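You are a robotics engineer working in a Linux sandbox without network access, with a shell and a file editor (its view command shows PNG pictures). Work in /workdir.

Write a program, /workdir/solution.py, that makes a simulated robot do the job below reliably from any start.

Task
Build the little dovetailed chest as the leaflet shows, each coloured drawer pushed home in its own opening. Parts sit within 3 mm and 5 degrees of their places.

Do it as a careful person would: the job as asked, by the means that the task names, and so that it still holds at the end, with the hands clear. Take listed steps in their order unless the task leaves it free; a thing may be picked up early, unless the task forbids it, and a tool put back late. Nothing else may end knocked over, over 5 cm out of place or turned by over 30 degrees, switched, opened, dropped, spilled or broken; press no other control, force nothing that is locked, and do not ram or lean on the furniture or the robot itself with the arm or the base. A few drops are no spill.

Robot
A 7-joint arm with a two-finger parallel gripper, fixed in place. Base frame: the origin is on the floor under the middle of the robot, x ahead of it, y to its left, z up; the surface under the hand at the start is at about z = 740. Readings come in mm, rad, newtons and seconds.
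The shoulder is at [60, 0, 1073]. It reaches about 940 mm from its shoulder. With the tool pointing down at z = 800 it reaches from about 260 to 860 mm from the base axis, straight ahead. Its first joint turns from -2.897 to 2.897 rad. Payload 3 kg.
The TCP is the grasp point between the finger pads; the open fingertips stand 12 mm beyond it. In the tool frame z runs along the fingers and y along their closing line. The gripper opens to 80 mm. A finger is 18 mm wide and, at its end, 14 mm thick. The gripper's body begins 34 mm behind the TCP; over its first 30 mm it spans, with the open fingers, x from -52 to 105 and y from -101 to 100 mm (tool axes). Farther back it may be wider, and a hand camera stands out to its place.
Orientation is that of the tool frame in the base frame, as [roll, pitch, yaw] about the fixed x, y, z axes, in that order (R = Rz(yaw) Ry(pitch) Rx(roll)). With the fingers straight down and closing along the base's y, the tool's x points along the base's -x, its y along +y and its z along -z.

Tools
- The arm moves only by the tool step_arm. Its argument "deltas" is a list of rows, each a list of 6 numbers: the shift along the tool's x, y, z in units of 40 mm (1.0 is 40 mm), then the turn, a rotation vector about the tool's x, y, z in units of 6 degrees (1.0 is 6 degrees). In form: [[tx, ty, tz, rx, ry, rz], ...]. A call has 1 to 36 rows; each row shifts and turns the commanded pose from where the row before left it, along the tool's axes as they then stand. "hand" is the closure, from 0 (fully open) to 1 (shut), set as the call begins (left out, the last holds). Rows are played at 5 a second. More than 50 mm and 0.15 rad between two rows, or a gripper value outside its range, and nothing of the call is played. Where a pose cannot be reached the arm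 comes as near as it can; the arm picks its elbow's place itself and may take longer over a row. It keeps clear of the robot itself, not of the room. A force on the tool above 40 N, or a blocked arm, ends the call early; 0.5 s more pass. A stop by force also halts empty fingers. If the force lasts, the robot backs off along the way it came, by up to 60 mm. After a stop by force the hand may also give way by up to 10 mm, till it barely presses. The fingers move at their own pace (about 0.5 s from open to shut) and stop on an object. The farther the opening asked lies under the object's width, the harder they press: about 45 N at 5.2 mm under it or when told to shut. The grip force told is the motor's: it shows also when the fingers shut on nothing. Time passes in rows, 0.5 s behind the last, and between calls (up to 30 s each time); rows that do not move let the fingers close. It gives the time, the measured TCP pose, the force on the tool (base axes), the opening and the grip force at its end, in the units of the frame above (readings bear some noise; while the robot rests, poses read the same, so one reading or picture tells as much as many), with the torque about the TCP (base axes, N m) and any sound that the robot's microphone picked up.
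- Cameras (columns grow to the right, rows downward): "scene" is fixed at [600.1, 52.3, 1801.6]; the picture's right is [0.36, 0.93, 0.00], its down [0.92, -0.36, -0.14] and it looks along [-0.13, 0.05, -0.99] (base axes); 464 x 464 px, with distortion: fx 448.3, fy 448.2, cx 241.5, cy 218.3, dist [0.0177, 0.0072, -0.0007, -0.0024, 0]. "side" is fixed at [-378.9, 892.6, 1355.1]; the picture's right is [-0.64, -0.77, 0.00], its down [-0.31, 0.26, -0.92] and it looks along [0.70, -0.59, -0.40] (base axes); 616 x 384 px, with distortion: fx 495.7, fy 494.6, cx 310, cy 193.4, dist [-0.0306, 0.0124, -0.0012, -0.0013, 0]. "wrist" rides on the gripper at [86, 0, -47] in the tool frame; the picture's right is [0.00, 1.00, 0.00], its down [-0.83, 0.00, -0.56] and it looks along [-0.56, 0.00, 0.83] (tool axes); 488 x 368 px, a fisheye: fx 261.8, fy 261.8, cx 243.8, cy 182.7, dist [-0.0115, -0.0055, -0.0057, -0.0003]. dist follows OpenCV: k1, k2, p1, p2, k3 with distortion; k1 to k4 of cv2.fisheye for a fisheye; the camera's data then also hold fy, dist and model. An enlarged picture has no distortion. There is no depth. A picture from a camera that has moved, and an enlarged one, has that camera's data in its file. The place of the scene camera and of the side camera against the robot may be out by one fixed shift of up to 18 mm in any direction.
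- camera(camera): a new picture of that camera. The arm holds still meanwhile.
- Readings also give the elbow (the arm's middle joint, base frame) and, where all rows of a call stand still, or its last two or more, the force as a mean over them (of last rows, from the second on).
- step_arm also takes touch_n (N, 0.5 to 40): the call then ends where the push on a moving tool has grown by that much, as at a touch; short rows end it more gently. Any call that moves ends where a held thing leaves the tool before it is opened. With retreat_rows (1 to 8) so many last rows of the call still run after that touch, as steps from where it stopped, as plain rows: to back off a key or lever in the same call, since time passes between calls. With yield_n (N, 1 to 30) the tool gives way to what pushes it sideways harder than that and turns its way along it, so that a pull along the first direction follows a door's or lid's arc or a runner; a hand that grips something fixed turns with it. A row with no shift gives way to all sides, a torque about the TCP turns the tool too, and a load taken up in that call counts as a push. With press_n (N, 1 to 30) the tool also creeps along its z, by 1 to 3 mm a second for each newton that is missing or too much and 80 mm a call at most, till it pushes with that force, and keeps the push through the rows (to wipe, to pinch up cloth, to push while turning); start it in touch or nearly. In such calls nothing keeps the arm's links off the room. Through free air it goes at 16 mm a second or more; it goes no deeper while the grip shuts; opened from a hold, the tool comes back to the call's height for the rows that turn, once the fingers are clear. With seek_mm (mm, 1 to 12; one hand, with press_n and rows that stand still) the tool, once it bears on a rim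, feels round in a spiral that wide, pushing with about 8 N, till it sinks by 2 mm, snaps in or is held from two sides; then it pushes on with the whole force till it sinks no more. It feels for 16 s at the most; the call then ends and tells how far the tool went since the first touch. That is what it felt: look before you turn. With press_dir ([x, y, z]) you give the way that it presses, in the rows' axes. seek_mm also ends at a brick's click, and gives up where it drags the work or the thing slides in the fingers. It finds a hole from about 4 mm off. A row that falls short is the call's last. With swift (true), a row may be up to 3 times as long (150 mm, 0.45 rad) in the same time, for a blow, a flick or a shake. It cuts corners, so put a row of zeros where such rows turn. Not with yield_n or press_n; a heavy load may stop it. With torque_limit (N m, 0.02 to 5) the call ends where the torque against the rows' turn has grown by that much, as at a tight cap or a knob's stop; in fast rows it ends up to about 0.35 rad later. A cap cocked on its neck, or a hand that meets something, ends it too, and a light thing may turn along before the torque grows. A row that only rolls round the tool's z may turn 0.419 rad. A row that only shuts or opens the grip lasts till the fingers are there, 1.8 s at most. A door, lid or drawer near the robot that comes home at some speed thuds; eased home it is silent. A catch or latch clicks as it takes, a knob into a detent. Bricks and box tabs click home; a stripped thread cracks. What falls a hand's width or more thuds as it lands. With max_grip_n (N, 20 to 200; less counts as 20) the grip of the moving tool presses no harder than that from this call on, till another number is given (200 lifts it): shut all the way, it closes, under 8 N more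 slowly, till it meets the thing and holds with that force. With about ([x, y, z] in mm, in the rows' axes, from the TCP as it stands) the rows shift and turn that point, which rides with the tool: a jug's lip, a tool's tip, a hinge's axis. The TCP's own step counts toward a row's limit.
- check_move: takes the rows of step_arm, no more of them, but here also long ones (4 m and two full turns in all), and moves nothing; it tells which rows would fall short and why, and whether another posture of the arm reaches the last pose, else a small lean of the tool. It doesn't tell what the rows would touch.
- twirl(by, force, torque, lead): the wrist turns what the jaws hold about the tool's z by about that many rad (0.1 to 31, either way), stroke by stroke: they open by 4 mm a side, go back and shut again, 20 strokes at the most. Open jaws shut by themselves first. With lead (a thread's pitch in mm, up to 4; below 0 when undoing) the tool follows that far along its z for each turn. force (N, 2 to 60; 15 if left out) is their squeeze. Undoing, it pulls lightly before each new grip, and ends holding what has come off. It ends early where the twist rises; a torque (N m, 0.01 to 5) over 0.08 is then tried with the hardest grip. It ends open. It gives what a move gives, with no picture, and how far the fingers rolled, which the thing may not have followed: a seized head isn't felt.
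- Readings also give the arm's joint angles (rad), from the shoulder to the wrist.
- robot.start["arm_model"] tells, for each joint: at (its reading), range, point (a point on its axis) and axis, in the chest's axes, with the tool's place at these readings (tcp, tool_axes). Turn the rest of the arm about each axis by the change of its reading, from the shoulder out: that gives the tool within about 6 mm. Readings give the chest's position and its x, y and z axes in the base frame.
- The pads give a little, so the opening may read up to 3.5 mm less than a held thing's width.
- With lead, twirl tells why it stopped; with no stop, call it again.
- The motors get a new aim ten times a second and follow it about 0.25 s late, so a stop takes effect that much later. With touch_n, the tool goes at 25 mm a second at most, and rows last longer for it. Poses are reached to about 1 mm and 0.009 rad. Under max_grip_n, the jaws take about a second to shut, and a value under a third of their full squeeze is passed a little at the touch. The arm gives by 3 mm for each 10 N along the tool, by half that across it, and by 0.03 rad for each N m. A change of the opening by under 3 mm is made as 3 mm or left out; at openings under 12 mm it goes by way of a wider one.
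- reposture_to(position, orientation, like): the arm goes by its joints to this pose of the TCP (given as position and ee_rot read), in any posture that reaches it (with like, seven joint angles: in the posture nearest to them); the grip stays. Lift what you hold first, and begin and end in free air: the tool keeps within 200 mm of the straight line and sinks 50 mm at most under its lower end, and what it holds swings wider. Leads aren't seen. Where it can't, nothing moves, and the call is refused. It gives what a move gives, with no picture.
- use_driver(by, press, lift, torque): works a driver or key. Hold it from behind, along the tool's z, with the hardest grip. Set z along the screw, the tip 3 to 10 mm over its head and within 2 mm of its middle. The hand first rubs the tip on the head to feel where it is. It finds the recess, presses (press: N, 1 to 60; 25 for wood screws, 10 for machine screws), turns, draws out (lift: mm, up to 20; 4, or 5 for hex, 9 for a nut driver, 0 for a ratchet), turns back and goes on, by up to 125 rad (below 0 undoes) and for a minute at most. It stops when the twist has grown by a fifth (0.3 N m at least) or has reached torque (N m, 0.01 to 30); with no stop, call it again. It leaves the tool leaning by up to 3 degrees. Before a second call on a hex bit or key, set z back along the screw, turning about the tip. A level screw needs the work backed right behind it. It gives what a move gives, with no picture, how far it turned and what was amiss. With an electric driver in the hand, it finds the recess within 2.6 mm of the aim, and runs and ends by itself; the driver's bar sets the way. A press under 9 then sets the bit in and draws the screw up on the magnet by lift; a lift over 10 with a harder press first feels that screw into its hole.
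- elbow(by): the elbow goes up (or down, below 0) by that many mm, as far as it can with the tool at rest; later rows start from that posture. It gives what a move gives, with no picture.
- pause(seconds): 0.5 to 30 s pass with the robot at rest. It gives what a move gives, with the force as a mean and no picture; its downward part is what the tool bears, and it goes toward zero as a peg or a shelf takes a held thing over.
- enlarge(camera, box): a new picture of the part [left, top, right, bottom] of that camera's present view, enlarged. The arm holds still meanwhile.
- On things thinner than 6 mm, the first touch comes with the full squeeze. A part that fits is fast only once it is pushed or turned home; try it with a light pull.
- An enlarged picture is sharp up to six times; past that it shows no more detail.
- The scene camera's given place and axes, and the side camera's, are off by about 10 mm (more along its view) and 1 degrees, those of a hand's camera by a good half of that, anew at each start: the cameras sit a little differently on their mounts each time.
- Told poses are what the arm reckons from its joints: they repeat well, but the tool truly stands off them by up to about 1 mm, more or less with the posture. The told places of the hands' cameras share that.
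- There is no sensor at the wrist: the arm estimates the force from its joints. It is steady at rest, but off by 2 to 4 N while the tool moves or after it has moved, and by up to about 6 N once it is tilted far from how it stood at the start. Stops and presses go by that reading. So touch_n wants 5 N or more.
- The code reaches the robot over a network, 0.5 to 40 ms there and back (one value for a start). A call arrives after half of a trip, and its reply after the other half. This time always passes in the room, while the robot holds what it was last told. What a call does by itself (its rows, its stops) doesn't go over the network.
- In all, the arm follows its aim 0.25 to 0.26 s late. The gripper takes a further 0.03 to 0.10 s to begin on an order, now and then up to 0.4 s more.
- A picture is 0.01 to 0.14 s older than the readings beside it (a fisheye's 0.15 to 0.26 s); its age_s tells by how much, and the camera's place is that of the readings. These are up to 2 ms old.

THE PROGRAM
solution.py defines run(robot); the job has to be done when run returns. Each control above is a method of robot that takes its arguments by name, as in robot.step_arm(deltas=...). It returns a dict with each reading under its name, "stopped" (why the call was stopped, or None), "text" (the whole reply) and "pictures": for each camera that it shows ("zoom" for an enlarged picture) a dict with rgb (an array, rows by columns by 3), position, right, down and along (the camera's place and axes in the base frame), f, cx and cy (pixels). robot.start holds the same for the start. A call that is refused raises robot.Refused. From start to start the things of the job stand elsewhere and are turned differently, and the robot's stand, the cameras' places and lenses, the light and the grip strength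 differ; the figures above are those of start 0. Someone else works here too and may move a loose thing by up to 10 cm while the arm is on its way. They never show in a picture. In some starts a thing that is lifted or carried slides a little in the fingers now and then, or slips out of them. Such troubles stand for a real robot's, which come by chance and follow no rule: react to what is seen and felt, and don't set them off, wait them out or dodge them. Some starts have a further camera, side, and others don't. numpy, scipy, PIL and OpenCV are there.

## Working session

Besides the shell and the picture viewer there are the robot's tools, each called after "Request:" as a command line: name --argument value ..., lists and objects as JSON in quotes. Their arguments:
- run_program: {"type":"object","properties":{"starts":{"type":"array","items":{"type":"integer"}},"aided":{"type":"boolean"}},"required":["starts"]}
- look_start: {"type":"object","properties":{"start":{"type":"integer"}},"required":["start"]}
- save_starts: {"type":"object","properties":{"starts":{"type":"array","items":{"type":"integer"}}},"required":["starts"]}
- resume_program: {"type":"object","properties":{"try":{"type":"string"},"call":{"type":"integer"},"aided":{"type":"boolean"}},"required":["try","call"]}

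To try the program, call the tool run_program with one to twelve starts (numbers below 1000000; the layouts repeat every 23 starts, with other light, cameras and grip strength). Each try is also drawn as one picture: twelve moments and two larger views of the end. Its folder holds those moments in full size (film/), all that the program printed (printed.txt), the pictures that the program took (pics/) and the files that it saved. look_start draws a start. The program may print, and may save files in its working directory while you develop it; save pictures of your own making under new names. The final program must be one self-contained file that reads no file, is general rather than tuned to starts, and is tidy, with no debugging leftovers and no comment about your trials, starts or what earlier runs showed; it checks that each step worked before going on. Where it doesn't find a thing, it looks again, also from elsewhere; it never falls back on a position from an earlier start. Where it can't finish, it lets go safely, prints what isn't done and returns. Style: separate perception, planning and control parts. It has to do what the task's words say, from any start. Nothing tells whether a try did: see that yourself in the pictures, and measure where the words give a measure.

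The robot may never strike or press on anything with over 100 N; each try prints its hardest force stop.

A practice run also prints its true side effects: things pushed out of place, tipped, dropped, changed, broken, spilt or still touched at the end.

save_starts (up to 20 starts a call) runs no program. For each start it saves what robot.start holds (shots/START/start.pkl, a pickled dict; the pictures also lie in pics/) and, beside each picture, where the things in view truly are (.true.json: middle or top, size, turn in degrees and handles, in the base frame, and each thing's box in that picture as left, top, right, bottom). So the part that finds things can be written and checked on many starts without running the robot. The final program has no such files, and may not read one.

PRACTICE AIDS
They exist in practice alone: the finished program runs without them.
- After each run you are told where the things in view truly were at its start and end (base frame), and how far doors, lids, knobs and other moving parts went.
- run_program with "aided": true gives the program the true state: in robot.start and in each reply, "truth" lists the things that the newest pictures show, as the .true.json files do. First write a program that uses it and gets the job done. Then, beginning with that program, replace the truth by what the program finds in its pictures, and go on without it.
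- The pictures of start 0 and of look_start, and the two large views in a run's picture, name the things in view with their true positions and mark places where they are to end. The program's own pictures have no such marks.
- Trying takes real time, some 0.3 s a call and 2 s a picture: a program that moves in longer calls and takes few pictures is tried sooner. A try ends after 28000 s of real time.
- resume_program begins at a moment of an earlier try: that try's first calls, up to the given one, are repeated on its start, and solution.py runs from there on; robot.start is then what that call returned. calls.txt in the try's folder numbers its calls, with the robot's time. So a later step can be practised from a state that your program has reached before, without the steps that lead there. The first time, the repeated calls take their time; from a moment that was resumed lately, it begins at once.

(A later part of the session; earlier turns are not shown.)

```bash
cd /workdir && cat src/h_planning.py
```

```text
# ======================================================================================
# Planning: room, grasps and ways
# ======================================================================================

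FAR = 40.0
STANDOFF = 25.0
BACKOFF = 45.0
# The cosine of the most that the fingers may lean from the plumb line.
STEEP = 0.45


def distance_between(first, first_pose, second, second_pose):
    """The gap between two volumes (never too large, FAR at the most)."""
    least = FAR
    if np.linalg.norm(first_pose[:3, 3] - second_pose[:3, 3]) < first.radius + second.radius + FAR:
        relative = inv(second_pose) @ first_pose
        for one, other, pose in ((first, second, relative), (second, first, inv(relative))):
            points = moved(pose, one.wire)
            points = points[((points > other.low - least) & (points < other.high + least)).all(1)]
            if len(points):
                least = min(least, other.distance(points).min())
    return least


def room_for(volume, pose, obstacles):
    """The gap between a volume and the nearest obstacle."""
    return min([FAR] + [distance_between(volume, pose, body.shape, body.pose) for body in obstacles])


def is_over(points, board):
    return (abs(moved(inv(board.pose), points)[:, :2]) < board.shape.high[:2] - 3).all()


def hand_room(tool, gap, obstacles):
    hand = hand_volume(round(gap))
    return min(room_for(hand, tool, obstacles), lowest(hand, tool) - TABLE)


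def is_free(tools, gap, obstacles, margin):
    return all(hand_room(tool, gap, obstacles) > margin for tool in tools)


def backed(tool, distance=BACKOFF):
    return tool @ shift(0, 0, -distance)


def lifted(tool, height):
    return shift(0, 0, height) @ tool


@dataclass(frozen=True, eq=False)
class Grasp:
    tool: np.ndarray      # in the part's frame
    width: float
    cost: float
    low: bool = False     # whether the fingertips go almost down to the bench

    @property
    def opening(self):
        return min(self.width + 14, 80)

    @property
    def tight(self):
        return self.width > 76


def _pinches(width, closing, points, leans):
    """Grasps at these points (with their costs) that close along an axis and lean about it."""
    axes = {"x": rz(90), "y": np.eye(4), "z": rx(90)}[closing]
    return [Grasp(shift(*point[:3]) @ axes @ tool_down(0, lean) @ rz(flip), width, point[3] + abs(lean) / 10)
            for point, lean, flip in itertools.product(points, leans, (0, 180))]


def _edge_grasps(shape, stance, width, spots):
    """Grasps by the edges of the shape as it lies flat in this stance, at these spots along x."""
    grasps, fingers = [], Volume(finger_solids(width))
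    leans = (45, -45, 37, -37, 30, -30, 15, -15, 0)
    for (x, cost), lean, flip, clear in itertools.product(spots, leans, (0, 180), (1.0, 2.5)):
        tool = shift(x) @ tool_down(0, lean) @ rz(flip)
        tool = lifted(tool, lowest(shape, stance) + clear - lowest(fingers, tool))
        grasps.append(Grasp(inv(stance) @ tool, width, cost + clear, low=True))
    return grasps


def _usable(shape, grasps, turns):
    """The grasps that keep the open hand off the part, in all its turns, the best first."""
    def is_clear(grasp):
        hand, need = hand_volume(round(grasp.opening) + 6 * grasp.tight), 1.0 if grasp.low else 1.8
        return all(distance_between(hand, backed(grasp.tool, d), shape, np.eye(4)) > need for d in (0, 15))

    kept = [grasp for grasp in grasps if is_clear(grasp)]
    kept = [replace(grasp, tool=turn @ grasp.tool) for grasp in kept for turn in turns]
    return sorted(kept, key=lambda grasp: grasp.cost)


@lru_cache(maxsize=None)
def grasps_of(shape):
    """The ways to hold the upright shape."""
    fan, turns = (0, 10, -10, 20, -20, 30, -30), shape.symmetries
    if shape is SIDE:
        points = [(0, 0, 26, 0), (0, 0, 32, 1.5), *((0, y, 28, 2) for y in (-20, 20)),
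                  *((0, y, 28, 3) for y in (-35, 35))]
        grasps, turns = _pinches(12, "x", points, fan), [np.eye(4), rx(180)]
    elif shape is BACK:
        grasps = _pinches(6, "y", [(0, 0, 26, 0), (-25, 0, 26, 2), (25, 0, 26, 2)], fan)
    elif shape is DIVIDER:
        points = [(0, -37, 12, 0), (0, -33, 12, 0.2), (0, -41, 11, 1.2)]
        grasps = [g for g in _pinches(6, "x", points, (37, 42, 50, 58)) if g.tool[1, 0] > 0]
        grasps += _pinches(6, "x", [(0, 0, 8, 0)], fan)
    elif shape is SHELF:
        grasps = _pinches(6, "x", [(0, 0, 8, 0), (0, -20, 8, 2)], fan[:5])
    elif shape is TOP:
        grasps = _pinches(14, "y", [(0, 0, 9.5, 0), (0, 0, 12, 0.5)], fan[:5])
    else:
        grasps = [replace(g, cost=abs(tilt_of(g.tool) - 18) / 10)
                  for g in _pinches(56, "x", [(0, -23, 11, 0)], (18, 24, 12, 6))]
        grasps += _pinches(56, "x", [(0, 0, 8, 1)], fan[:5]) + _pinches(4, "y", [(0, 46, 11, 3)], fan)
    return _usable(shape, grasps, turns)


@lru_cache(maxsize=None)
def spare_grasps_of(shape):
    """Further grasps, that only serve to turn over or to shift a part that has fallen."""
    def all_round(width, closing, points):
        grasps = _pinches(width, closing, [(*point, 0) for point in points], range(-165, 181, 15))
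        return [replace(grasp, cost=3.0) for grasp in grasps]

    if shape is SIDE:
        grasps = all_round(12, "x", [(0, y, z) for y in (-32, 0, 32) for z in (-29, 0, 29) if y or z])
        for stance in (ry(90), ry(-90)):
            grasps += _edge_grasps(shape, stance, 62, [(-54.5, 0), (54.5, 0), (-56, 0.5), (56, 0.5)])
    elif shape is BACK:
        grasps = all_round(6, "y", [(48, 0, 0), (48, 0, 25), (25, 0, 26)])
        grasps += _edge_grasps(shape, rx(90), 79.6, [(45, 0), (25, 0.5), (0, 1)])
    elif shape is DIVIDER:
        grasps = all_round(6, "x", [(0, 28, 0), (0, 28, 8), (0, 28, -8), (0, 0, 8), (0, 0, -8)])
        grasps += _edge_grasps(shape, rz(90) @ ry(90), 41.2, [(-22, 0), (0, 0.5), (22, 0)])
    elif shape is SHELF:
        grasps = all_round(6, "x", [(0, 0, 8), (0, 28, 8)])
        grasps += all_round(6, "z", [(x, y, -18.3) for x, y in ((50, 0), (50, 28), (50, -28))])
    elif shape is TOP:
        grasps = all_round(14, "y", [(0, 0, 13), (18, 0, 13)]) + all_round(56, "x", [(0, 0, 13)])
        grasps += all_round(12, "z", [(x, y, -11.5) for x, y in ((50, 0), (50, 32), (50, -32))])
    else:
        grasps = all_round(56, "x", [(0, y, z) for y in (-22, 7, 36) for z in (-6, 0, 6)])
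        grasps += all_round(36, "z", [(x, y, 0) for x in (-22, 22) for y in (-26, 7, 40)])
        grasps += all_round(4, "x", [(x, 9, 11) for x in (-26, 26)])
    return _usable(shape, grasps, shape.symmetries)


@dataclass(frozen=True)
class Joint:
    """How a part goes into the chest: along `way` (in the base's frame) by `depth`.

    `tips` are the ends of its leading edge, from the middle of the seated part.
    """
    way: tuple
    depth: float
    tips: tuple

    def out(self, distance):
        """The shift that takes a seated part this far back out."""
        return frame(-distance * np.array(self.way, float))

    def distance_out(self, pose, seat):
        return (seat - pose)[:3, 3] @ self.way


DOWN, INWARD = (0, 0, -1), (0, 1, 0)
JOINTS = {
    SIDE: Joint(DOWN, 11.7, ((0, -22, -51.7), (0, 22, -51.7))),
    BACK: Joint(DOWN, 80.0, ((-62, 0, -39.8), (62, 0, -39.8))),
    DIVIDER: Joint(DOWN, 4.6, ((0, -35, -20.6), (0, 35, -20.6))),
    SHELF: Joint(INWARD, 81.8, ((-62, 40.9, -18.3), (62, 40.9, -18.3))),
    TOP: Joint(DOWN, 11.7, ((-66, 0, -17.5), (66, 0, -17.5))),
    DRAWER: Joint(INWARD, 82.0, ((-28, 48, -18), (28, 48, 18))),
}
# The parts to the left and to the right between which a part goes.
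NEIGHBOURS = {
    "back": ("left side", "right side"), "shelf": ("left side", "right side"),
    "top": ("left side", "right side"), "red": ("left side", "divider"),
    "yellow": ("divider", "right side"), "blue": ("left side", "shelf"), "green": ("shelf", "right side"),
}
STAGING_COST = 2.5
RESITING_COST = 6.0


def seat_of(name, world):
    """A part's place in the base's frame, allowing for the play of its neighbours."""
    shape, seat = PARTS[name]
    if name not in NEIGHBOURS:
        return seat
    joint = JOINTS[shape]
    mouths = moved(joint.out(joint.depth), seat[:3, 3] + joint.tips)
    left, right = (moved(world[other].local @ inv(PARTS[other][1]), mouth) - mouth
                   for other, mouth in zip(NEIGHBOURS[name], mouths))
    x, y, _ = (left + right) / 2
    if joint.way == INWARD:
        return shift(x) @ seat
    turn = np.degrees((right - left)[1] / (mouths[1] - mouths[0])[0])
    return shift(x, y) @ about(seat[:3, 3], rz(turn)) @ seat


def parts_before(name):
    """The chest as it stands, at the origin, when this part is due."""
    names = list(PARTS)[:max(3, list(PARTS).index(name))]
    return [Body(other, *PARTS[other]) for other in names if other != name]


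def clears_chest(name, tool, gap, margin):
    hand = hand_volume(round(gap))
    return room_for(hand, tool, parts_before(name)) > margin and lowest(hand, tool) > BASE.low[2] + 5


@lru_cache(maxsize=None)
def release_gap(name, grasp):
    """How far from home the part is let go to keep the hand off the chest; None if that fails."""
    shape, seat = PARTS[name]
    joint, tool = JOINTS[shape], seat @ grasp.tool
    if tool[2, 2] > -STEEP or (joint.way == INWARD and tool[1, 0] > 0):
        return None
    for short in np.arange(20, 55, 2.0) if shape is DRAWER else [0.0]:
        tools = [joint.out(d) @ tool for d in np.linspace(short, joint.depth, 4)]
        tools += [backed(tools[0], d) for d in (20, BACKOFF)]
        if all(clears_chest(name, t, grasp.opening, 3.5 if short else 2.0) for t in tools):
            return short
    return None


@lru_cache(maxsize=None)
def pushes_of(name):
    """Tool poses, in the base's frame, with the shut fingers on the knob of a drawer that is home."""
    knob = frame(moved(PARTS[name][1], (0, -48, -2)))
    tools = [knob @ tool_down(90, lean) @ shift(9, 0, -12) for lean in (20, 15, 24, 28, 33)]
    tools += [knob @ tool_down(90, lean) @ shift(9, 0, -12) @ rz(180) for lean in (34, 42)]
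    return [tool for tool in tools if clears_chest(name, tool, 0, 2.5)]


def picking_poses(tool):
    return [tool, backed(tool, 20), backed(tool), lifted(tool, 30)]


def has_room(pose, grasp, obstacles, spare=0.0):
    """Whether the hand can come to a part at this pose, and leave with it."""
    tool, margin = pose @ grasp.tool, 2.5 + spare / 2
    poses = picking_poses(lifted(tool, (margin - 0.5) * grasp.low))
    return tool[2, 2] < -STEEP and is_free(poses, grasp.opening, obstacles, margin)


@lru_cache(maxsize=None)
def stages_of(name):
    """The part's stances, first those from which it is fitted with the fewest changes of grasp.

    With each come the grasps that can set the part down so, and those that lead on from there.
    """
    shape, stages = PARTS[name][0], []
    grasps = grasps_of(shape) + spare_grasps_of(shape)
    rests = [on_bench(shape, stance @ turn) for stance in shape.stances for turn in shape.symmetries]
    left = [(rest, [g for g in grasps if has_room(rest, g, (), 6.0)]) for rest in rests]
    useful = {g for g in grasps_of(shape) if release_gap(name, g) is not None}
    while level := [(rest, allowed) for rest, allowed in left if useful.intersection(allowed)]:
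        stages += [(rest, set(allowed), [g for g in allowed if g in useful]) for rest, allowed in level]
        left = [(rest, allowed) for rest, allowed in left if not useful.intersection(allowed)]
        useful = useful.union(*(allowed for _, allowed in level))
    return stages


def handiest_twin(body):
    """Of the body's poses that look the same, the one that is nearest to being fitted."""
    ups = np.array([rest[2, :3] for rest, _, _ in stages_of(body.name)])
    return min((body.pose @ turn for turn in body.shape.symmetries),
               key=lambda pose: np.argmax((ups @ pose[2, :3]).round(3)))


def in_joint(name, pose, reach):
    """The twin of a pose (in the base's frame) that has the part in line with its joint, or None.

    The part may be out of the joint by up to `reach`.
    """
    shape, seat = PARTS[name]
    joint = JOINTS[shape]
    for twin in (pose @ turn for turn in shape.symmetries):
        out = joint.distance_out(twin, seat)
        distance, angle = gap_between(joint.out(out) @ seat, twin)
        if -3 < out < joint.depth + reach and distance < 6 and angle < 10:
            return twin
    return None


class Planner:
    """Chooses grasps, the chest's place, places to look from, and ways through the air."""

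    def __init__(self, kinematics, world):
        self.arm, self.world = kinematics, world
        self.shunned = set()    # grasps that have failed since a part was last picked up

    def reaches(self, poses, spare=0.0):
        """Whether the arm can go through these poses in one posture."""
        joints = self.arm.posture(poses[0])
        for pose in poses[1:]:
            if joints is None or self.arm.margin(joints) <= spare:
                return False
            joints = self.arm.follow(joints, pose)
        return joints is not None and self.arm.margin(joints) > spare

    def run_length(self, tools, gap, obstacles):
        """Through how many of these poses the hand can go in one stroke."""
        joints = self.arm.posture(tools[0])
        for count, tool in enumerate(tools):
            joints = None if joints is None else self.arm.follow(joints, tool)
            if joints is None or self.arm.margin(joints) <= 0 or hand_room(tool, gap, obstacles) < 6:
                return count
        return len(tools)

    def can_pick(self, body, grasp, obstacles, spare=0.0):
        return ((spare > 0 or grasp not in self.shunned) and has_room(body.pose, grasp, obstacles, spare)
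                and self.reaches(picking_poses(body.pose @ grasp.tool), spare / 100))

    def can_insert(self, name, grasp, base, obstacles, spare=0.0):
        shape, seat = PARTS[name]
        joint, short = JOINTS[shape], release_gap(name, grasp)
        if short is None:
            return False
        parts = [base @ joint.out(d) @ seat for d in np.linspace(joint.depth + STANDOFF, short, 3)]
        poses = [part @ grasp.tool for part in parts]
        poses.append(backed(poses[-1]))
        return (all(room_for(shape, part, obstacles) > 3 + spare for part in parts)
                and is_free(poses, grasp.opening, obstacles, 4 + spare) and self.reaches(poses, spare / 100))

    def push_for(self, name, base, obstacles, spare=0.0):
        """A pose from `pushes_of` with which the arm can push the drawer in, or None."""
        for tool in pushes_of(name):
            poses = [base @ shift(0, -d, 0) @ tool for d in (0, 35, 70)]
            poses.append(lifted(poses[-1], 30))
            if is_free(poses, 0, obstacles, 4 + spare) and self.reaches(poses, spare / 100):
                return tool
        return None

    def grasp_for(self, body, joints):
        """The best grasp that serves both to pick the body up and to put it in its place."""
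        world, found = self.world, []
        base, obstacles = world["base"].pose, world.others(body, *world.chest)
        for grasp in grasps_of(body.shape):
            if found and grasp.cost > found[0][1].cost + 0.3:
                break
            if self.can_pick(body, grasp, world.others(body)) and self.can_insert(body.name, grasp, base, obstacles):
                tools = body.pose @ grasp.tool, base @ PARTS[body.name][1] @ grasp.tool
                rolls = [joints, *(self.arm.posture(tool) for tool in tools)]
                found.append((abs(np.diff([r[6] for r in rolls if r is not None])).sum(), grasp))
        return min(found, key=lambda entry: entry[0])[1] if found else None

    def sliding_way(self, site):
        """Poses through which the chest can slide and turn to `site`, or None."""
        start, obstacles = self.world["base"].pose, self.world.others(*self.world.chest)
        need = min(8.0, room_for(BASE, start, obstacles) - 0.5)
        step = site[:3, 3] - start[:3, 3]
        turn = wrapped(heading(site[:, 0]) - heading(start[:, 0]))
        slides = np.linspace(0, 1, 2 + int(np.linalg.norm(step) / 10))
        for angle, when in itertools.product((turn, turn - 360 * np.sign(turn)), (1.0, 0.5, 0.0)):
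            turns = np.linspace(0, angle, 2 + int(abs(angle) / 6))
            stages = ([(s, 0) for s in slides if s < when] + [(when, t) for t in turns]
                      + [(s, angle) for s in slides if s > when])
            way = [frame(s * step) @ start @ rz(t) for s, t in stages]
            if all(room_for(BASE, pose, obstacles) > need for pose in way):
                return way
        return None

    def on_known_bench(self):
        """A test of whether points lie among the things that stand on the bench."""
        known = [o for o in self.world.others() if o.name in FIXTURES or o.name == "base"]
        sides = ConvexHull(np.vstack([moved(o.pose, o.shape.corners)[:, :2] for o in known])).equations
        return lambda points: (points[:, :2] @ sides[:, :2].T + sides[:, 2]).max() < 25

    def resting_places(self, body, stance, keep_off=()):
        """Free poses on the bench for the body in this stance, the handiest first."""
        shape, base, others = body.shape, self.world["base"].pose, self.world.others(body)
        boards, is_on_bench = [o for o in others if o.name.endswith("board")], self.on_known_bench()
        middle, steps = moved(base, (0, -170, 0)), np.arange(-420, 421, 30.0)
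        for x, y in sorted(itertools.product(steps, steps), key=lambda step: np.hypot(*step)):
            spot = middle + (x, y, 0)
            if not is_on_bench(spot[None]) or any(np.linalg.norm((spot - p)[:2]) < 180 for p in keep_off):
                continue
            for turn in (0, 30, -30, 60, -60, 90, -90, 120, -120, 150, -150, 180):
                pose = on_bench(shape, frame(spot) @ rz(heading(base[:, 0]) + turn) @ stance)
                under = [board for board in boards if is_over(moved(pose, shape.corners), board)]
                pose = lifted(pose, BOARD_THICKNESS * len(under))
                if (is_on_bench(moved(pose, shape.corners))
                        and room_for(shape, pose, [o for o in others if o not in under]) > 12):
                    yield Body(body.name, shape, pose)

    def staging_for(self, body):
        """A grasp, and a pose to set the body down in, that bring it nearer to being fitted."""
        world, name, shape = self.world, body.name, body.shape
        base, others, beside = world["base"].pose, world.others(body), world.others(body, *world.chest)
        picks = [g for g in grasps_of(shape) + spare_grasps_of(shape) if self.can_pick(body, g, others)]
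        for stance, allowed, onward in stages_of(name):
            def effort(grasp):
                return grasp.cost + max(tilt_of(pose @ grasp.tool) for pose in (body.pose, stance)) / 10

            firsts = sorted(allowed.intersection(picks), key=effort)[:8]
            finals = [g for g in onward if g in grasps_of(shape) and release_gap(name, g) is not None]
            wanted = sorted(onward, key=lambda g: g.cost + tilt_of(stance @ g.tool) / 10)[:6]
            if finals and firsts:
                wanted = [g for g in finals if self.can_insert(name, g, base, beside)][:2]
            for staged in self.resting_places(body, stance) if firsts and wanted else ():
                if any(self.can_pick(staged, g, others, 10.0) for g in wanted):
                    for grasp in firsts:
                        if self.can_pick(staged, grasp, others, 6.0):
                            return grasp, staged.pose
        return None

    def parking_for(self, body, grasps, stance, keep_off):
        """One of the grasps, and a pose away from the points `keep_off` to set the body down in."""
        others = self.world.others(body)
        for staged in self.resting_places(body, stance, keep_off) if grasps else ():
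            for grasp in grasps:
                if self.can_pick(staged, grasp, others, 6.0):
                    return grasp, staged.pose
        return None

    def clearing_for(self, body):
        """A loose part that bars the way to the body, with a grasp and a pose to move it to."""
        world, others = self.world, self.world.others(body)
        loose = sorted((o for o in world.loose if o is not body), key=lambda o: gap_between(o.pose, body.pose)[0])
        grasps = set().union(*(allowed for _, allowed, _ in stages_of(body.name)))
        grasps = [g for g in grasps if self.can_pick(body, g, [o for o in others if o not in loose])]
        for count, part in enumerate(loose):
            rest = [o for o in others if o not in loose[:count + 1]]
            if any(has_room(body.pose, grasp, rest) for grasp in grasps):
                picks = [g for g in grasps_of(part.shape) if self.can_pick(part, g, world.others(part))]
                parking = self.parking_for(part, picks[:8], levelled(part.pose), [body.pose[:3, 3]])
                return parking and (part, *parking)
        return None

    def sites(self):
        """Free poses for the chest near the present one, with the cost of getting there."""
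        world, is_on_bench = self.world, self.on_known_bench()
        base, obstacles = world["base"].pose, world.others(*world.chest)
        steps = np.arange(-120, 121, 30.0)
        moves = [(np.hypot(x, y) / 40 + abs(turn) / 150, x, y, turn)
                 for x, y, turn in itertools.product(steps, steps, np.arange(-165, 181, 15))]
        for cost, x, y, turn in sorted(moves):
            site = shift(x, y) @ base @ rz(turn)
            if cost == 0 or (is_on_bench(moved(site, BASE.corners)) and room_for(BASE, site, obstacles) > 12):
                yield cost, site

    def way_to_site(self, names):
        """The chest's way to a near pose at which these parts can be fitted in turn, or None."""
        world, needs = self.world, []
        for count, name in enumerate(names, 1):
            obstacles = [o for o in world.others(*world.chest) if o.name not in names[:count]]
            grasps = grasps_of(world[name].shape)
            picks = list(itertools.islice((g for g in grasps if self.can_pick(world[name], g, obstacles)), 24))
            needs.append((name, [g for g in grasps if release_gap(name, g) is not None][:6], picks, obstacles))

        def extra_cost(site, name, inserts, picks, obstacles):
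            if name in DRAWERS and self.push_for(name, site, obstacles, 6.0) is None:
                return np.inf
            chest = [Body(part.name, part.shape, site @ part.pose) for part in parts_before(name)]
            pose, direct, staged = world[name].pose, [g for g in picks if release_gap(name, g) is not None], False
            for grasp in direct + picks:
                if is_free([pose @ grasp.tool, backed(pose @ grasp.tool)], grasp.opening, chest, 10):
                    staged = True
                    if grasp not in direct:
                        break
                    if self.can_insert(name, grasp, site, obstacles, 6.0):
                        return min(grasp.cost - direct[0].cost, STAGING_COST)
            if staged and any(self.can_insert(name, g, site, obstacles, 6.0) for g in inserts):
                return STAGING_COST * bool(direct)
            return np.inf

        best, way = np.inf, None
        for cost, site in self.sites():
            if cost > best - 0.5:
                break
            for need in needs:
                later = names.index(need[0])
                cost += min(extra_cost(site, *need), RESITING_COST * (1 + 1 / later) if later else np.inf)
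                if cost >= best:
                    needs.insert(0, needs.pop([n is need for n in needs].index(True)))
                    break
            else:
                found = [] if np.allclose(site, world["base"].pose) else self.sliding_way(site)
                if found is not None:
                    best, way = cost, found
        log("site cost", best)  #dev
        return way

    def can_fit_here(self, name):
        world = self.world
        base, obstacles = world["base"].pose, world.others(world[name], *world.chest)
        return (any(self.can_insert(name, grasp, base, obstacles) for grasp in grasps_of(world[name].shape))
                and (name not in DRAWERS or self.push_for(name, base, obstacles) is not None))

    def viewpoints(self, target, yaws, distance, mount, gap, lean):
        """Free tool poses from which the camera looks at `target` along one of the yaws."""
        obstacles = self.world.others()
        for farther, yaw, more in itertools.product((0, 50), yaws, (0, 15, -15, 30, -30)):
            tool = tool_down(yaw, lean + more)
            camera = tool @ mount
            tool[:3, 3] = target - (distance + farther) * camera[:3, 2] - camera[:3, 3]
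            if hand_room(tool, gap, obstacles) > 25 and self.arm.posture(tool) is not None:
                yield tool


class Router:
    """Finds ways through the air for the hand, and what it holds, from one pose to another."""

    def __init__(self, kinematics, world, gap, start, joints, goal):
        self.arm, self.obstacles, self.load, self.gap = kinematics, world.others(), world.load, gap
        self.start, self.joints, self.goal = start, joints, goal
        self.room_at_ends = np.minimum([self.room(start), self.room(goal)], 8.0) - 2

    def bottom(self, tool):
        hand = lowest(hand_volume(round(self.gap)), tool)
        return min(hand, lowest(self.load.shape, tool @ self.load.pose)) if self.load else hand

    def room(self, tool):
        carried = room_for(self.load.shape, tool @ self.load.pose, self.obstacles) if self.load else FAR
        return min(hand_room(tool, self.gap, self.obstacles), carried, self.bottom(tool) - TABLE)

    def is_clear(self, way, clearance):
        """Whether the arm can go this way with this much room; right over its ends, less will do."""
        ends = np.array([self.start[:2, 3], self.goal[:2, 3]])
        joints, margin = self.joints, min(0.0, self.arm.margin(self.joints)) - 0.06
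        for before, after in zip([self.start] + way, way):
            count = 2 + int(gap_between(before, after)[0] / 45)
            for pose in (blend(before, after, (k + 1) / count) for k in range(count)):
                need = min(clearance, (self.room_at_ends + 0.25 * np.linalg.norm(ends - pose[:2, 3], axis=1)).min())
                joints = self.arm.follow(joints, pose)
                if joints is None or self.arm.margin(joints) < margin or self.room(pose) < need:
                    return False
        return True

    def raised(self, pose, joints, height):
        """The pose, and its joints, lifted towards `height` as far as the arm goes."""
        while pose[2, 3] < height - 1:
            higher = lifted(pose, min(25.0, height - pose[2, 3]))
            moved_joints = self.arm.follow(joints, higher)
            if moved_joints is None or self.arm.margin(moved_joints) < min(0.0, self.arm.margin(joints)):
                break
            pose, joints = higher, moved_joints
        return pose, joints

    def swing(self, first, last):
        """Tool poses as the joints go evenly from one set of readings to another."""
        distance = gap_between(self.arm.chain(first)[0], self.arm.chain(last)[0])[0]
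        count = 1 + int(max(abs(last - first).max() / 0.14, distance / 42))
        return [self.arm.chain(first + (last - first) * k / count)[0] for k in range(1, count)]

    def lowered(self, way):
        """The way brought down to just above what it passes over, so that nothing could fall far."""
        least, heights = min(self.start[2, 3], self.goal[2, 3]), []
        for pose in way[:-1]:
            while (step := min(self.room(pose) - 28, pose[2, 3] - least)) > 2:
                pose = lifted(pose, -step)
            heights.append(pose[2, 3])
        return [lifted(pose, min(0.0, max(heights[max(k - 1, 0):k + 2]) - pose[2, 3]))
                for k, pose in enumerate(way[:-1])] + way[-1:]

    def ways(self):
        """Lists of tool poses that lead to the goal without touching anything, the lowest first."""
        arm, start, goal = self.arm, self.start, self.goal
        final = arm.posture(goal)
        tops = [moved(o.pose, o.shape.corners)[:, 2].max() for o in self.obstacles if o.name != "leaflet"]
        ceiling = max(tops) + 25 if len(tops) > 3 else TABLE + 150
        hang = max(pose[2, 3] - self.bottom(pose) for pose in (start, goal))
        heights = [ceiling + hang + more for more in (0, 50, 110, 170)]
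        distance, angle = gap_between(start, goal)
        if distance < 130 and angle < 70:
            heights.insert(0, 0.0)
        for clearance, detour, height in itertools.product((20, 9), (False, True), heights) if final is not None else ():
            (up, first), (over, last) = self.raised(start, self.joints, height), self.raised(goal, final, height)
            stops = [first, last]
            if detour:
                stops[1:1] = [joints for joints in map(arm.posture, (arm.at_ease(up, height), arm.at_ease(over, height)))
                              if joints is not None]
            way = [up, *(pose for a, b in zip(stops, stops[1:]) for pose in self.swing(a, b)), over, goal]
            if self.is_clear(way, clearance):
                low = self.load and self.lowered(way)
                yield low if low and self.is_clear(low, clearance) else way
```

```bash
cd /workdir && cat src/g_kinematics.py src/k_control.py src/m_scout.py
```

```text
# ======================================================================================
# Planning: the arm's reach
# ======================================================================================

def tool_down(yaw=0.0, lean=0.0):
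    """Tool orientation with the camera looking along `yaw`, the fingers leaning that way."""
    return rz(yaw) @ ry(-lean) @ ry(180)


class Kinematics:
    """The arm's joints, from the model that the robot gives at the start."""

    def __init__(self, start):
        model, origin = start["arm_model"], np.array(start["chest position"], float)
        self.home = np.array(model["at"], float)
        self.low, self.high = np.array(model["range"], float).T
        self.points = np.array(model["point"], float) + origin
        self.axes = unit(np.array(model["axis"], float))
        self.home_tool = frame(np.array(model["tcp"], float) + origin)
        self.home_tool[:3, :3] = Rotation.from_matrix(np.array(model["tool_axes"]).T).as_matrix()
        self.shoulder = self.points[0]

    def chain(self, joints):
        """Tool pose, and each joint's place and axis."""
        pose, points, axes = np.eye(4), [], []
        for point, axis, angle in zip(self.points, self.axes, joints - self.home):
            points.append(pose[:3, :3] @ point + pose[:3, 3])
            axes.append(pose[:3, :3] @ axis)
            turn = frame(rotvec=axis * angle)
            turn[:3, 3] = point - turn[:3, :3] @ point
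            pose = pose @ turn
        return pose @ self.home_tool, np.array(points), np.array(axes)

    def bearing(self, position):
        return heading(position[:2] - self.shoulder[:2])

    def at_ease(self, pose, height):
        """The pose at this height (or its own), at a distance from the shoulder that is easy to reach."""
        place = self.shoulder + 500 * unit((pose[:3, 3] - self.shoulder) * [1, 1, 0])
        return frame(np.r_[place[:2], max(height, pose[2, 3])] - pose[:3, 3]) @ pose

    def follow(self, joints, goal, steps=40):
        """Joints near the given ones that put the tool at `goal`, or None."""
        joints = np.array(joints, float)
        for _ in range(steps):
            tool, points, axes = self.chain(joints)
            turn = cv2.Rodrigues(goal[:3, :3] @ tool[:3, :3].T)[0].ravel()
            error = np.r_[(goal[:3, 3] - tool[:3, 3]) / 300, turn]
            size = np.linalg.norm(error)
            if size < 1.5e-3:
                return joints
            jacobian = np.c_[np.cross(axes, tool[:3, 3] - points) / 300, axes].T
            damped = jacobian @ jacobian.T + 2e-4 * np.eye(6)
            joints = joints + jacobian.T @ np.linalg.solve(damped, error * min(1, 0.3 / size))
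        return None

    def posture(self, goal):
        """Joints for `goal` with the elbow up, or None where they come near their limits."""
        bearing = self.bearing(goal[:3, 3])
        seed = np.array([np.radians(bearing), 0.2, 0.0, 2.3, 0.0, 0.64, 0.0])
        along = goal[:3, 2]
        lean = np.cross(along, -UP)
        upright = frame(rotvec=unit(lean) * np.arccos(np.clip(-along[2], -1, 1))) @ goal
        yaw = wrapped(heading(-upright[:3, 0]) - bearing - 45) + 45
        seed[6] = -np.radians(yaw)
        joints = self.follow(seed, goal)
        return joints if joints is not None and self.margin(joints) > 0 else None

    def margin(self, joints):
        """How far (rad) the joints are from the limits that are kept."""
        spare = np.array([0.15, 0.15, 0.15, 0.45, 0.15, 0.1, 0.12])
        return min((joints - self.low - spare).min(), (self.high - 0.08 - joints).min())


# ======================================================================================
# Control
# ======================================================================================

class Trouble(Exception):
    """A step did not go as planned."""


class Lost(Trouble):
    """A part is not where it was taken to be."""


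class Arm:
    """Moves the tool through poses given in the base frame, and works the fingers.

    Rows count from the commanded pose, `aim`; the tool settles within about 1 mm of it.
    """

    def __init__(self, robot):
        self.robot, self.at_rest, self.held_width = robot, True, 0.0
        self.random = np.random.default_rng(0)
        self._note(robot.start)
        self.aim = self.pose

    def _note(self, reply):
        self.pose = frame(reply["position"])
        self.pose[:3, :3] = Rotation.from_euler("xyz", reply["ee_rot"]).as_matrix()
        self.joints = np.array(reply["joint angles"], float)
        self.force = np.array(reply["contact_force"], float)
        self.gap, self.stopped = reply["finger_gap"], reply["stopped"]
        self.text = reply["text"]  #dev

    def _call(self, control, **arguments):
        try:
            self._note(control(**arguments))
        except self.robot.Refused as refusal:
            raise Trouble(str(refusal)) from refusal

    @property
    def has_dropped(self):
        return self.gap < self.held_width / 2

    def glide(self, poses, step=48.0, rest=0, **options):
        """Go through the poses in rows of `step` mm at most; False if the robot stopped early."""
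        rows, aims = [], [self.aim]
        for goal in poses:
            start = aims[-1]
            distance, angle = gap_between(start, goal)
            count = int(np.ceil(max(distance / step, angle / 8.4) - 1e-4))
            aims += [blend(start, goal, (k + 1) / count) for k in range(count)]
        aims += aims[-1:] * (rest if len(aims) > 1 else max(rest, 1))
        for before, after in zip(aims, aims[1:]):
            six = twist(inv(before) @ after)
            rows.append([*(six[:3] / 40).tolist(), *(np.degrees(six[3:]) / 6).tolist()])
        for first in range(0, len(rows), 36):
            self._call(self.robot.step_arm, deltas=rows[first:first + 36], **options)
            self.aim = aims[min(first + 36, len(rows))]
            if self.stopped or "press_n" in options or not self.is_at(self.aim, 6.0):
                self.aim = self.pose
                break
        self.at_rest = rest >= 2 and not self.stopped
        if self.has_dropped:
            raise Trouble("the part has slipped out of the fingers")
        return not self.stopped

    def reach(self, poses, **options):
        """As `glide` through free air, but it is trouble if the tool does not arrive."""
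        if not (self.glide(poses, **options) and self.is_at(poses[-1], 6.0)):
            raise Trouble(self.stopped or "the arm fell short")
        self.relearn_aim()

    def relearn_aim(self):
        """With the tool free, its measured pose tells where the aim truly is."""
        distance, angle = gap_between(self.aim, self.pose)
        self.aim = blend(self.aim, self.pose, 0.8 if distance > 1.3 or angle > 0.7 else 0.3)

    def nudge(self, vector, **options):
        """Shift the aim by a vector, and nothing else."""
        return self.glide([frame(vector) @ self.aim], **options)

    def is_at(self, goal, within=4.0):
        distance, angle = gap_between(self.pose, goal)
        return distance < within and angle < 2.5

    def steady(self):
        if not self.at_rest:
            self.glide([], rest=2)

    def repose(self, goal, joints):
        self._call(self.robot.reposture_to, position=goal[:3, 3].tolist(), like=joints.tolist(),
                   orientation=Rotation.from_matrix(goal[:3, :3]).as_euler("xyz").tolist())
        self.aim, self.at_rest = self.pose, False

    def fingers(self, gap):
        self.held_width = 0.0
        self.glide([], hand=float(np.clip(1 - gap / 80, 0, 1)))

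    def clasp(self):
        """Shut the fingers, and from now on watch that what they hold stays in them."""
        self.fingers(0)
        self.held_width = self.gap

    def line_up(self, goal, tips, tolerances, tries=25):
        """Bring the points `tips` (tool frame) to where they would be with the tool at `goal`.

        `tolerances` are vectors, each the inverse of the miss allowed in its direction. The arm
        moves in coarse steps, so it is tried with slightly different aims till one lands well.
        """
        middle = tips.mean(0)
        for attempt in range(tries):
            miss = abs((moved(self.pose, tips) - moved(goal, tips)) @ tolerances.T).max()
            if miss < 1 + attempt / tries:
                break
            dither = self.random.normal(size=6) * np.r_[[0.15] * 3, [np.radians(0.2)] * 3]
            self.reach([goal @ about(middle, untwist(dither * bool(attempt)))], step=6.0)
        log("line up", attempt, miss)  #dev
        return miss


class Mover:
    """Takes the hand, and what it holds, through the air."""

    def __init__(self, arm, planner):
        self.arm, self.planner = arm, planner

    def way_to(self, goal, skip=0):
        """A free way to the goal (a higher one for each that is skipped), or None."""
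        arm, planner = self.arm, self.planner
        ways = Router(planner.arm, planner.world, arm.gap, arm.pose, arm.joints, goal).ways()
        return ([None] + list(itertools.islice(ways, skip + 1)))[-1]

    def travel(self, goal, way=None):
        arm = self.arm
        for attempt in range(3):
            way = way or self.way_to(goal, attempt)
            if way:
                if not arm.glide(way, rest=2):
                    raise Trouble(arm.stopped)
                if arm.is_at(goal, 6.0):
                    arm.relearn_aim()
                    return
            log("fell short", way is None, gap_between(arm.pose, goal), arm.joints)  #dev
            way = None
            self.untangle()
        raise Trouble("the arm finds no way")

    def rise(self, height):
        """Go straight up till the tool is at least this high over the bench."""
        self.arm.glide([lifted(self.arm.pose, max(0.0, TABLE + height - self.arm.pose[2, 3]))], rest=2)

    def untangle(self):
        """Bring the arm back to its usual posture, high over the bench."""
        kinematics = self.planner.arm
        self.rise(300)
        home = kinematics.at_ease(self.arm.pose, TABLE + 400)
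        home[:3, :3] = tool_down(kinematics.bearing(home[:3, 3]) + 45)[:3, :3]
        self.arm.repose(home, kinematics.posture(home))


# ======================================================================================
# Looking round
# ======================================================================================

# Things of one group are alike enough to be taken for each other.
SEARCH_ORDER = (("top",), DRAWERS, ("right side",), ("left side",), ("shelf",), ("back",), ("divider",),
                ("carcase board",), ("drawer board",))
# Bearing from the bench's middle, and distance from the shoulder.
STATIONS = ((-38, 500), (-19, 680), (0, 500), (19, 680), (38, 500))
MORE_STATIONS = ((-60, 520), (-40, 680), (-20, 420), (0, 700), (20, 420), (40, 680), (60, 520))
# Yaw from the arm's own direction, distance and lean.
CALIBRATION_VIEWS = ((-90, 210, 0), (-20, 300, -28), (50, 220, 22), (115, 200, -25), (180, 260, 5))
NEAR_BY, ALL_OVER = 170, 640


def extent(body):
    return moved(body.pose, body.shape.corners)


class Scout:
    """Moves the camera about to find things and keeps the world up to date."""

    def __init__(self, robot, mover, eye, world):
        self.mover, self.eye, self.world = mover, eye, world
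        self.arm, self.planner = mover.arm, mover.planner
        self.shoulder = self.planner.arm.shoulder
        scene = robot.start["pictures"]["scene"]
        origin, along = np.array(scene["position"]), np.array(scene["along"])
        self.middle = self.planner.arm.bearing(origin + along * (TABLE - origin[2]) / along[2])
        self.centre = moved(shift(*self.shoulder[:2], 0) @ rz(self.middle), (560, 0, TABLE))

    # ---------------------------------------------------------------- taking views

    def overview(self, stations):
        """Wide views from high up."""
        start = self.planner.arm.bearing(self.arm.pose[:3, 3]) - self.middle
        views = []
        for bearing, reach in sorted(stations, reverse=bool(start > 0)):
            tool = (shift(*self.shoulder[:2], 0) @ rz(self.middle + bearing)
                    @ shift(reach, 0, TABLE + 405) @ tool_down(0, -15))
            if self.planner.reaches([tool]) and hand_room(tool, 80, self.world.others()) > 25:
                self.mover.travel(tool)
                views.append(self.eye.window(np.array([0.0, -0.2]), 0.68))
        return views

    def look_at(self, points, yaws, distance=190, margin=14, lean=0):
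        """Take a view of the points along one of the yaws; gives a list of it, empty if none can be had."""
        arm, target = self.arm, (points.min(0) + points.max(0)) / 2
        for tool in self.planner.viewpoints(target, yaws, distance, self.eye.mount.local, arm.gap, lean):
            if way := self.mover.way_to(tool):
                self.mover.travel(tool, way)
                return [self.eye.look(points, margin)]
        return []

    def easy_first(self, place, yaws):
        """The yaws in the order of how little the wrist has to turn for them."""
        radial, present = self.planner.arm.bearing(place), -np.degrees(self.arm.joints[6])
        return sorted(yaws, key=lambda yaw: abs(wrapped(yaw - radial - 45) + 45 - present))

    def searches(self, place):
        """Views for an ever wider search, first round `place` if there is one; with their middle and reach."""
        if place is not None:
            place, radial = np.r_[place[:2], TABLE + 25], self.planner.arm.bearing(place)
            views = []
            for yaw in self.easy_first(place, radial + np.array([-60, 60, 180])):
                views += self.look_at(place[None], yaw + np.array([0, 25, -25]), 310, 160, -12)
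            if views:
                yield views, place, NEAR_BY
        for stations in (STATIONS, MORE_STATIONS):
            yield self.overview(stations), self.centre, ALL_OVER

    def clues(self, views):
        """The views' clues, without what the known things account for."""
        return self.eye.clues(views, [b for b in self.world.bodies.values() if not b.name.endswith("board")])

    # ---------------------------------------------------------------- the first look round

    def find_upright(self, group, views):
        """Search the views for a group of things, taking the clearest one first."""
        world, found = self.world, []
        for name in group:
            body = Body(name, PARTS[name][0] if name in PARTS else FIXTURES[name], np.eye(4))
            floor = TABLE + 0.7 * BOARD_THICKNESS * (name in PARTS and name != "base")
            poses, scores = sweep(body, self.clues(views), self.centre, ALL_OVER, [np.eye(4)], [floor])
            log("find", name, scores[:3], poses[:1, :3, 3] if len(poses) else "")  #dev
            found += [(score, body, pose) for pose, score in zip(poses, scores)]
        placed = []
        for _, body, pose in sorted(found, key=lambda entry: -entry[0]):
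            if body not in placed and all(gap_between(pose, other.pose)[0] > 40 for other in placed):
                world.set_loose(body, pose)
                world.bodies[body.name] = body
                placed.append(body)

    def survey(self):
        """Find the base, how the camera sits on the hand, and then everything else."""
        world = self.world
        self.mover.rise(360)
        for stations in (STATIONS, MORE_STATIONS, STATIONS):
            world.bodies.clear()
            views = self.overview(stations)
            self.eye.tint = bench_tint(views)
            self.find_upright(["leaflet"], views)
            self.find_upright(["base"], views)
            if "base" in world.bodies and self.calibrate_on_base(views):
                break
        else:
            raise Trouble("the base was not made out")
        for group in SEARCH_ORDER:
            self.find_upright(group, views)
        fit_edges(views, world.loose, (), (4, 3, 2, 2))
        show("survey", views, world.others())  #dev
        for body in sorted(world.loose, key=lambda body: self.planner.arm.bearing(body.pose[:3, 3])):
            world.set_loose(body, body.pose)
            self.locate(body)
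        self.find_missing()
        for body in world.loose:
            world.add_rack(body)

    def calibrate_on_base(self, far_views):
        base, mount = self.world["base"], self.eye.mount
        mount.local, radial = mount.prior, self.planner.arm.bearing(base.pose[:3, 3])
        near = []
        for yaw, distance, lean in CALIBRATION_VIEWS:
            near += self.look_at(extent(base), radial + yaw + np.array([0, 20, -20]), distance, 25, lean)
        return calibrate(self.eye, self.world, near, far_views)

    # ---------------------------------------------------------------- loose parts

    def locate(self, body):
        """Look closely at a loose part and correct its pose; gives the views.

        If the part is not there, it is forgotten and there are no views.
        """
        world, before, others, views, shares = self.world, body.pose, self.world.others(body), [], [0.0]
        broad = heading(body.pose[:, 0 if body.shape in (SIDE, DIVIDER, SHELF) else 1])
        yaws = [broad + way + slant for way in (0, 180) for slant in (25, -25, 50, -50)]
        for enough in (1.0 if body.shape is SIDE or tilt_of(body.pose) > 10 else 0.65, SEEN, SEEN):
            taken = self.look_at(extent(body), self.easy_first(before[:3, 3], yaws))
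            if not taken:
                break
            views += taken
            last = heading(-self.arm.pose[:, 0])
            yaws = [yaw for yaw in yaws if abs(wrapped(yaw - last)) > 10]
            yaws = [yaw for yaw in yaws if abs(wrapped(yaw - last)) > 105] or yaws
            best_fit(body, guesses_near(body, views, self.eye, others, 5), views, others, world)
            lead = tell_apart(body, views, others, world)  #dev tell_apart(body, views, others, world)
            shares = [support(body, [view], others) for view in views]
            log("locate", body.name, shares, lead, six(body.pose))  #dev
            show("locate " + body.name, views[-1:], [body])  #dev
            if shares[-1] > enough or max(shares) < CHANCE:
                break
        if (max(shares) < SEEN or shares[-1] < CHANCE
                or (body.shape is DRAWER and paint_of(body, self.eye.clues(views)) not in (body.name, None))):
            world.forget(body, before)
            self.planner.shunned.clear()
            return []
        world.set_loose(body, handiest_twin(body))
        return views

    def candidates(self, body, views, centre, reach):
        """Poses at which the views may show a missing part, the likeliest first."""
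        world, clues, floor = self.world, self.clues(views), TABLE + 0.6 * BOARD_THICKNESS
        found = [sweep(body, clues, centre, reach, attitudes(body.shape, False), [floor])]
        if reach <= NEAR_BY:
            found.append(sweep(body, clues, centre, reach, attitudes(body.shape, False), [floor + 22]))
            found.append(sweep(body, clues, centre, reach, attitudes(body.shape, True), [floor + 3]))
            joint, seat = JOINTS[body.shape], PARTS[body.name][1]
            seats = np.array([world["base"].pose @ joint.out(out) @ seat for out in np.arange(0, joint.depth, 2)])
            found.append(climb(body, seats, self.eye.clues(views), 2.0, ANY_WAY))
        poses = np.array([pose for poses, _ in found for pose in poses])
        scores = np.array([score for _, scores in found for score in scores])
        log("candidates", body.name, [list(scores[:2]) for _, scores in found])  #dev
        return distinct(poses, scores, body.shape, 3, 25)[0] if len(poses) else []

    def seek(self, name):
        """Look for a missing part: first near where it was, then all over the bench."""
        world, body = self.world, Body(name, PARTS[name][0], np.eye(4))
        for views, centre, reach in self.searches(world.last_seen.get(name)):
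            for other in world.loose if reach <= NEAR_BY else ():
                if is_gone(other, views, world.others(other)):
                    world.forget(other, other.pose)
            for pose in self.candidates(body, views, centre, reach):
                world.set_loose(body, pose)
                world.bodies[name] = body
                show("seek", views, [body])  #dev
                if self.locate(body):
                    return
            world.last_seen[name] = centre if reach <= NEAR_BY else None
        raise Trouble(f"the {name} was not found")

    def find_missing(self):
        """See to it that the place of every part is known."""
        world = self.world
        for _ in range(2):
            for name in PARTS:
                if name not in world.bodies:
                    self.seek(name)
        if len(world.bodies.keys() & PARTS.keys()) < len(PARTS):
            raise Trouble("not all the parts were found")
        # The sides are alike; which is the right one follows from the way up that it stands.
        sides = sorted((body for body in world.loose if body.shape is SIDE), key=lambda side: -side.pose[2, 2])
        for side, name in zip(sides, ("right side", "left side")) if len(sides) == 2 else ():
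            side.name, world.bodies[name] = name, side

    # ---------------------------------------------------------------- the chest

    def face_chest(self, turn=0):
        """A view of the chest from the front, or turned so far from it."""
        world = self.world
        yaws = heading(world["base"].pose[:, 1]) + turn + np.array([0, 20, -20, 40, -40, 70, -70, 110, -110])
        points = moved(world["base"].pose, [(x, y, z) for x in (-72, 72) for y in (-70, 30) for z in (0, 105)])
        views = self.look_at(np.vstack([points, *(extent(part) for part in world.chest)]), yaws, 215, 8, 10)
        if not views:
            raise Trouble("there is no place to look at the chest from")
        return views[0]

    def check_chest(self):
        """Look the chest over, search for it if it has gone, and forget the parts that have left it."""
        world, base = self.world, self.world["base"]
        searches = self.searches(base.pose[:3, 3])
        for _ in range(4):
            views = [self.face_chest(turn) for turn in (-25, 25)]
            share = follow_chest(views, self.eye, world, [base.pose @ turn for turn in BASE.lookalikes])
            log("check chest", share, six(base.pose))  #dev
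            show("chest", views, world.chest)  #dev
            if share > SEEN or support(base, views, world.chest) > SEEN:
                for part in world.chest[1:]:
                    if is_gone(part, views, world.chest):
                        world.forget(part, part.pose)
                return
            views, centre, reach = next(searches, (None,) * 3)
            if views:
                poses, _ = sweep(carcase_of(world), self.eye.clues(views, world.loose), centre, reach,
                                 [np.eye(4)], [TABLE])
                if len(poses):
                    world.set_loose(base, on_bench(BASE, poses[0]))
        raise Trouble("the chest was not found")
```

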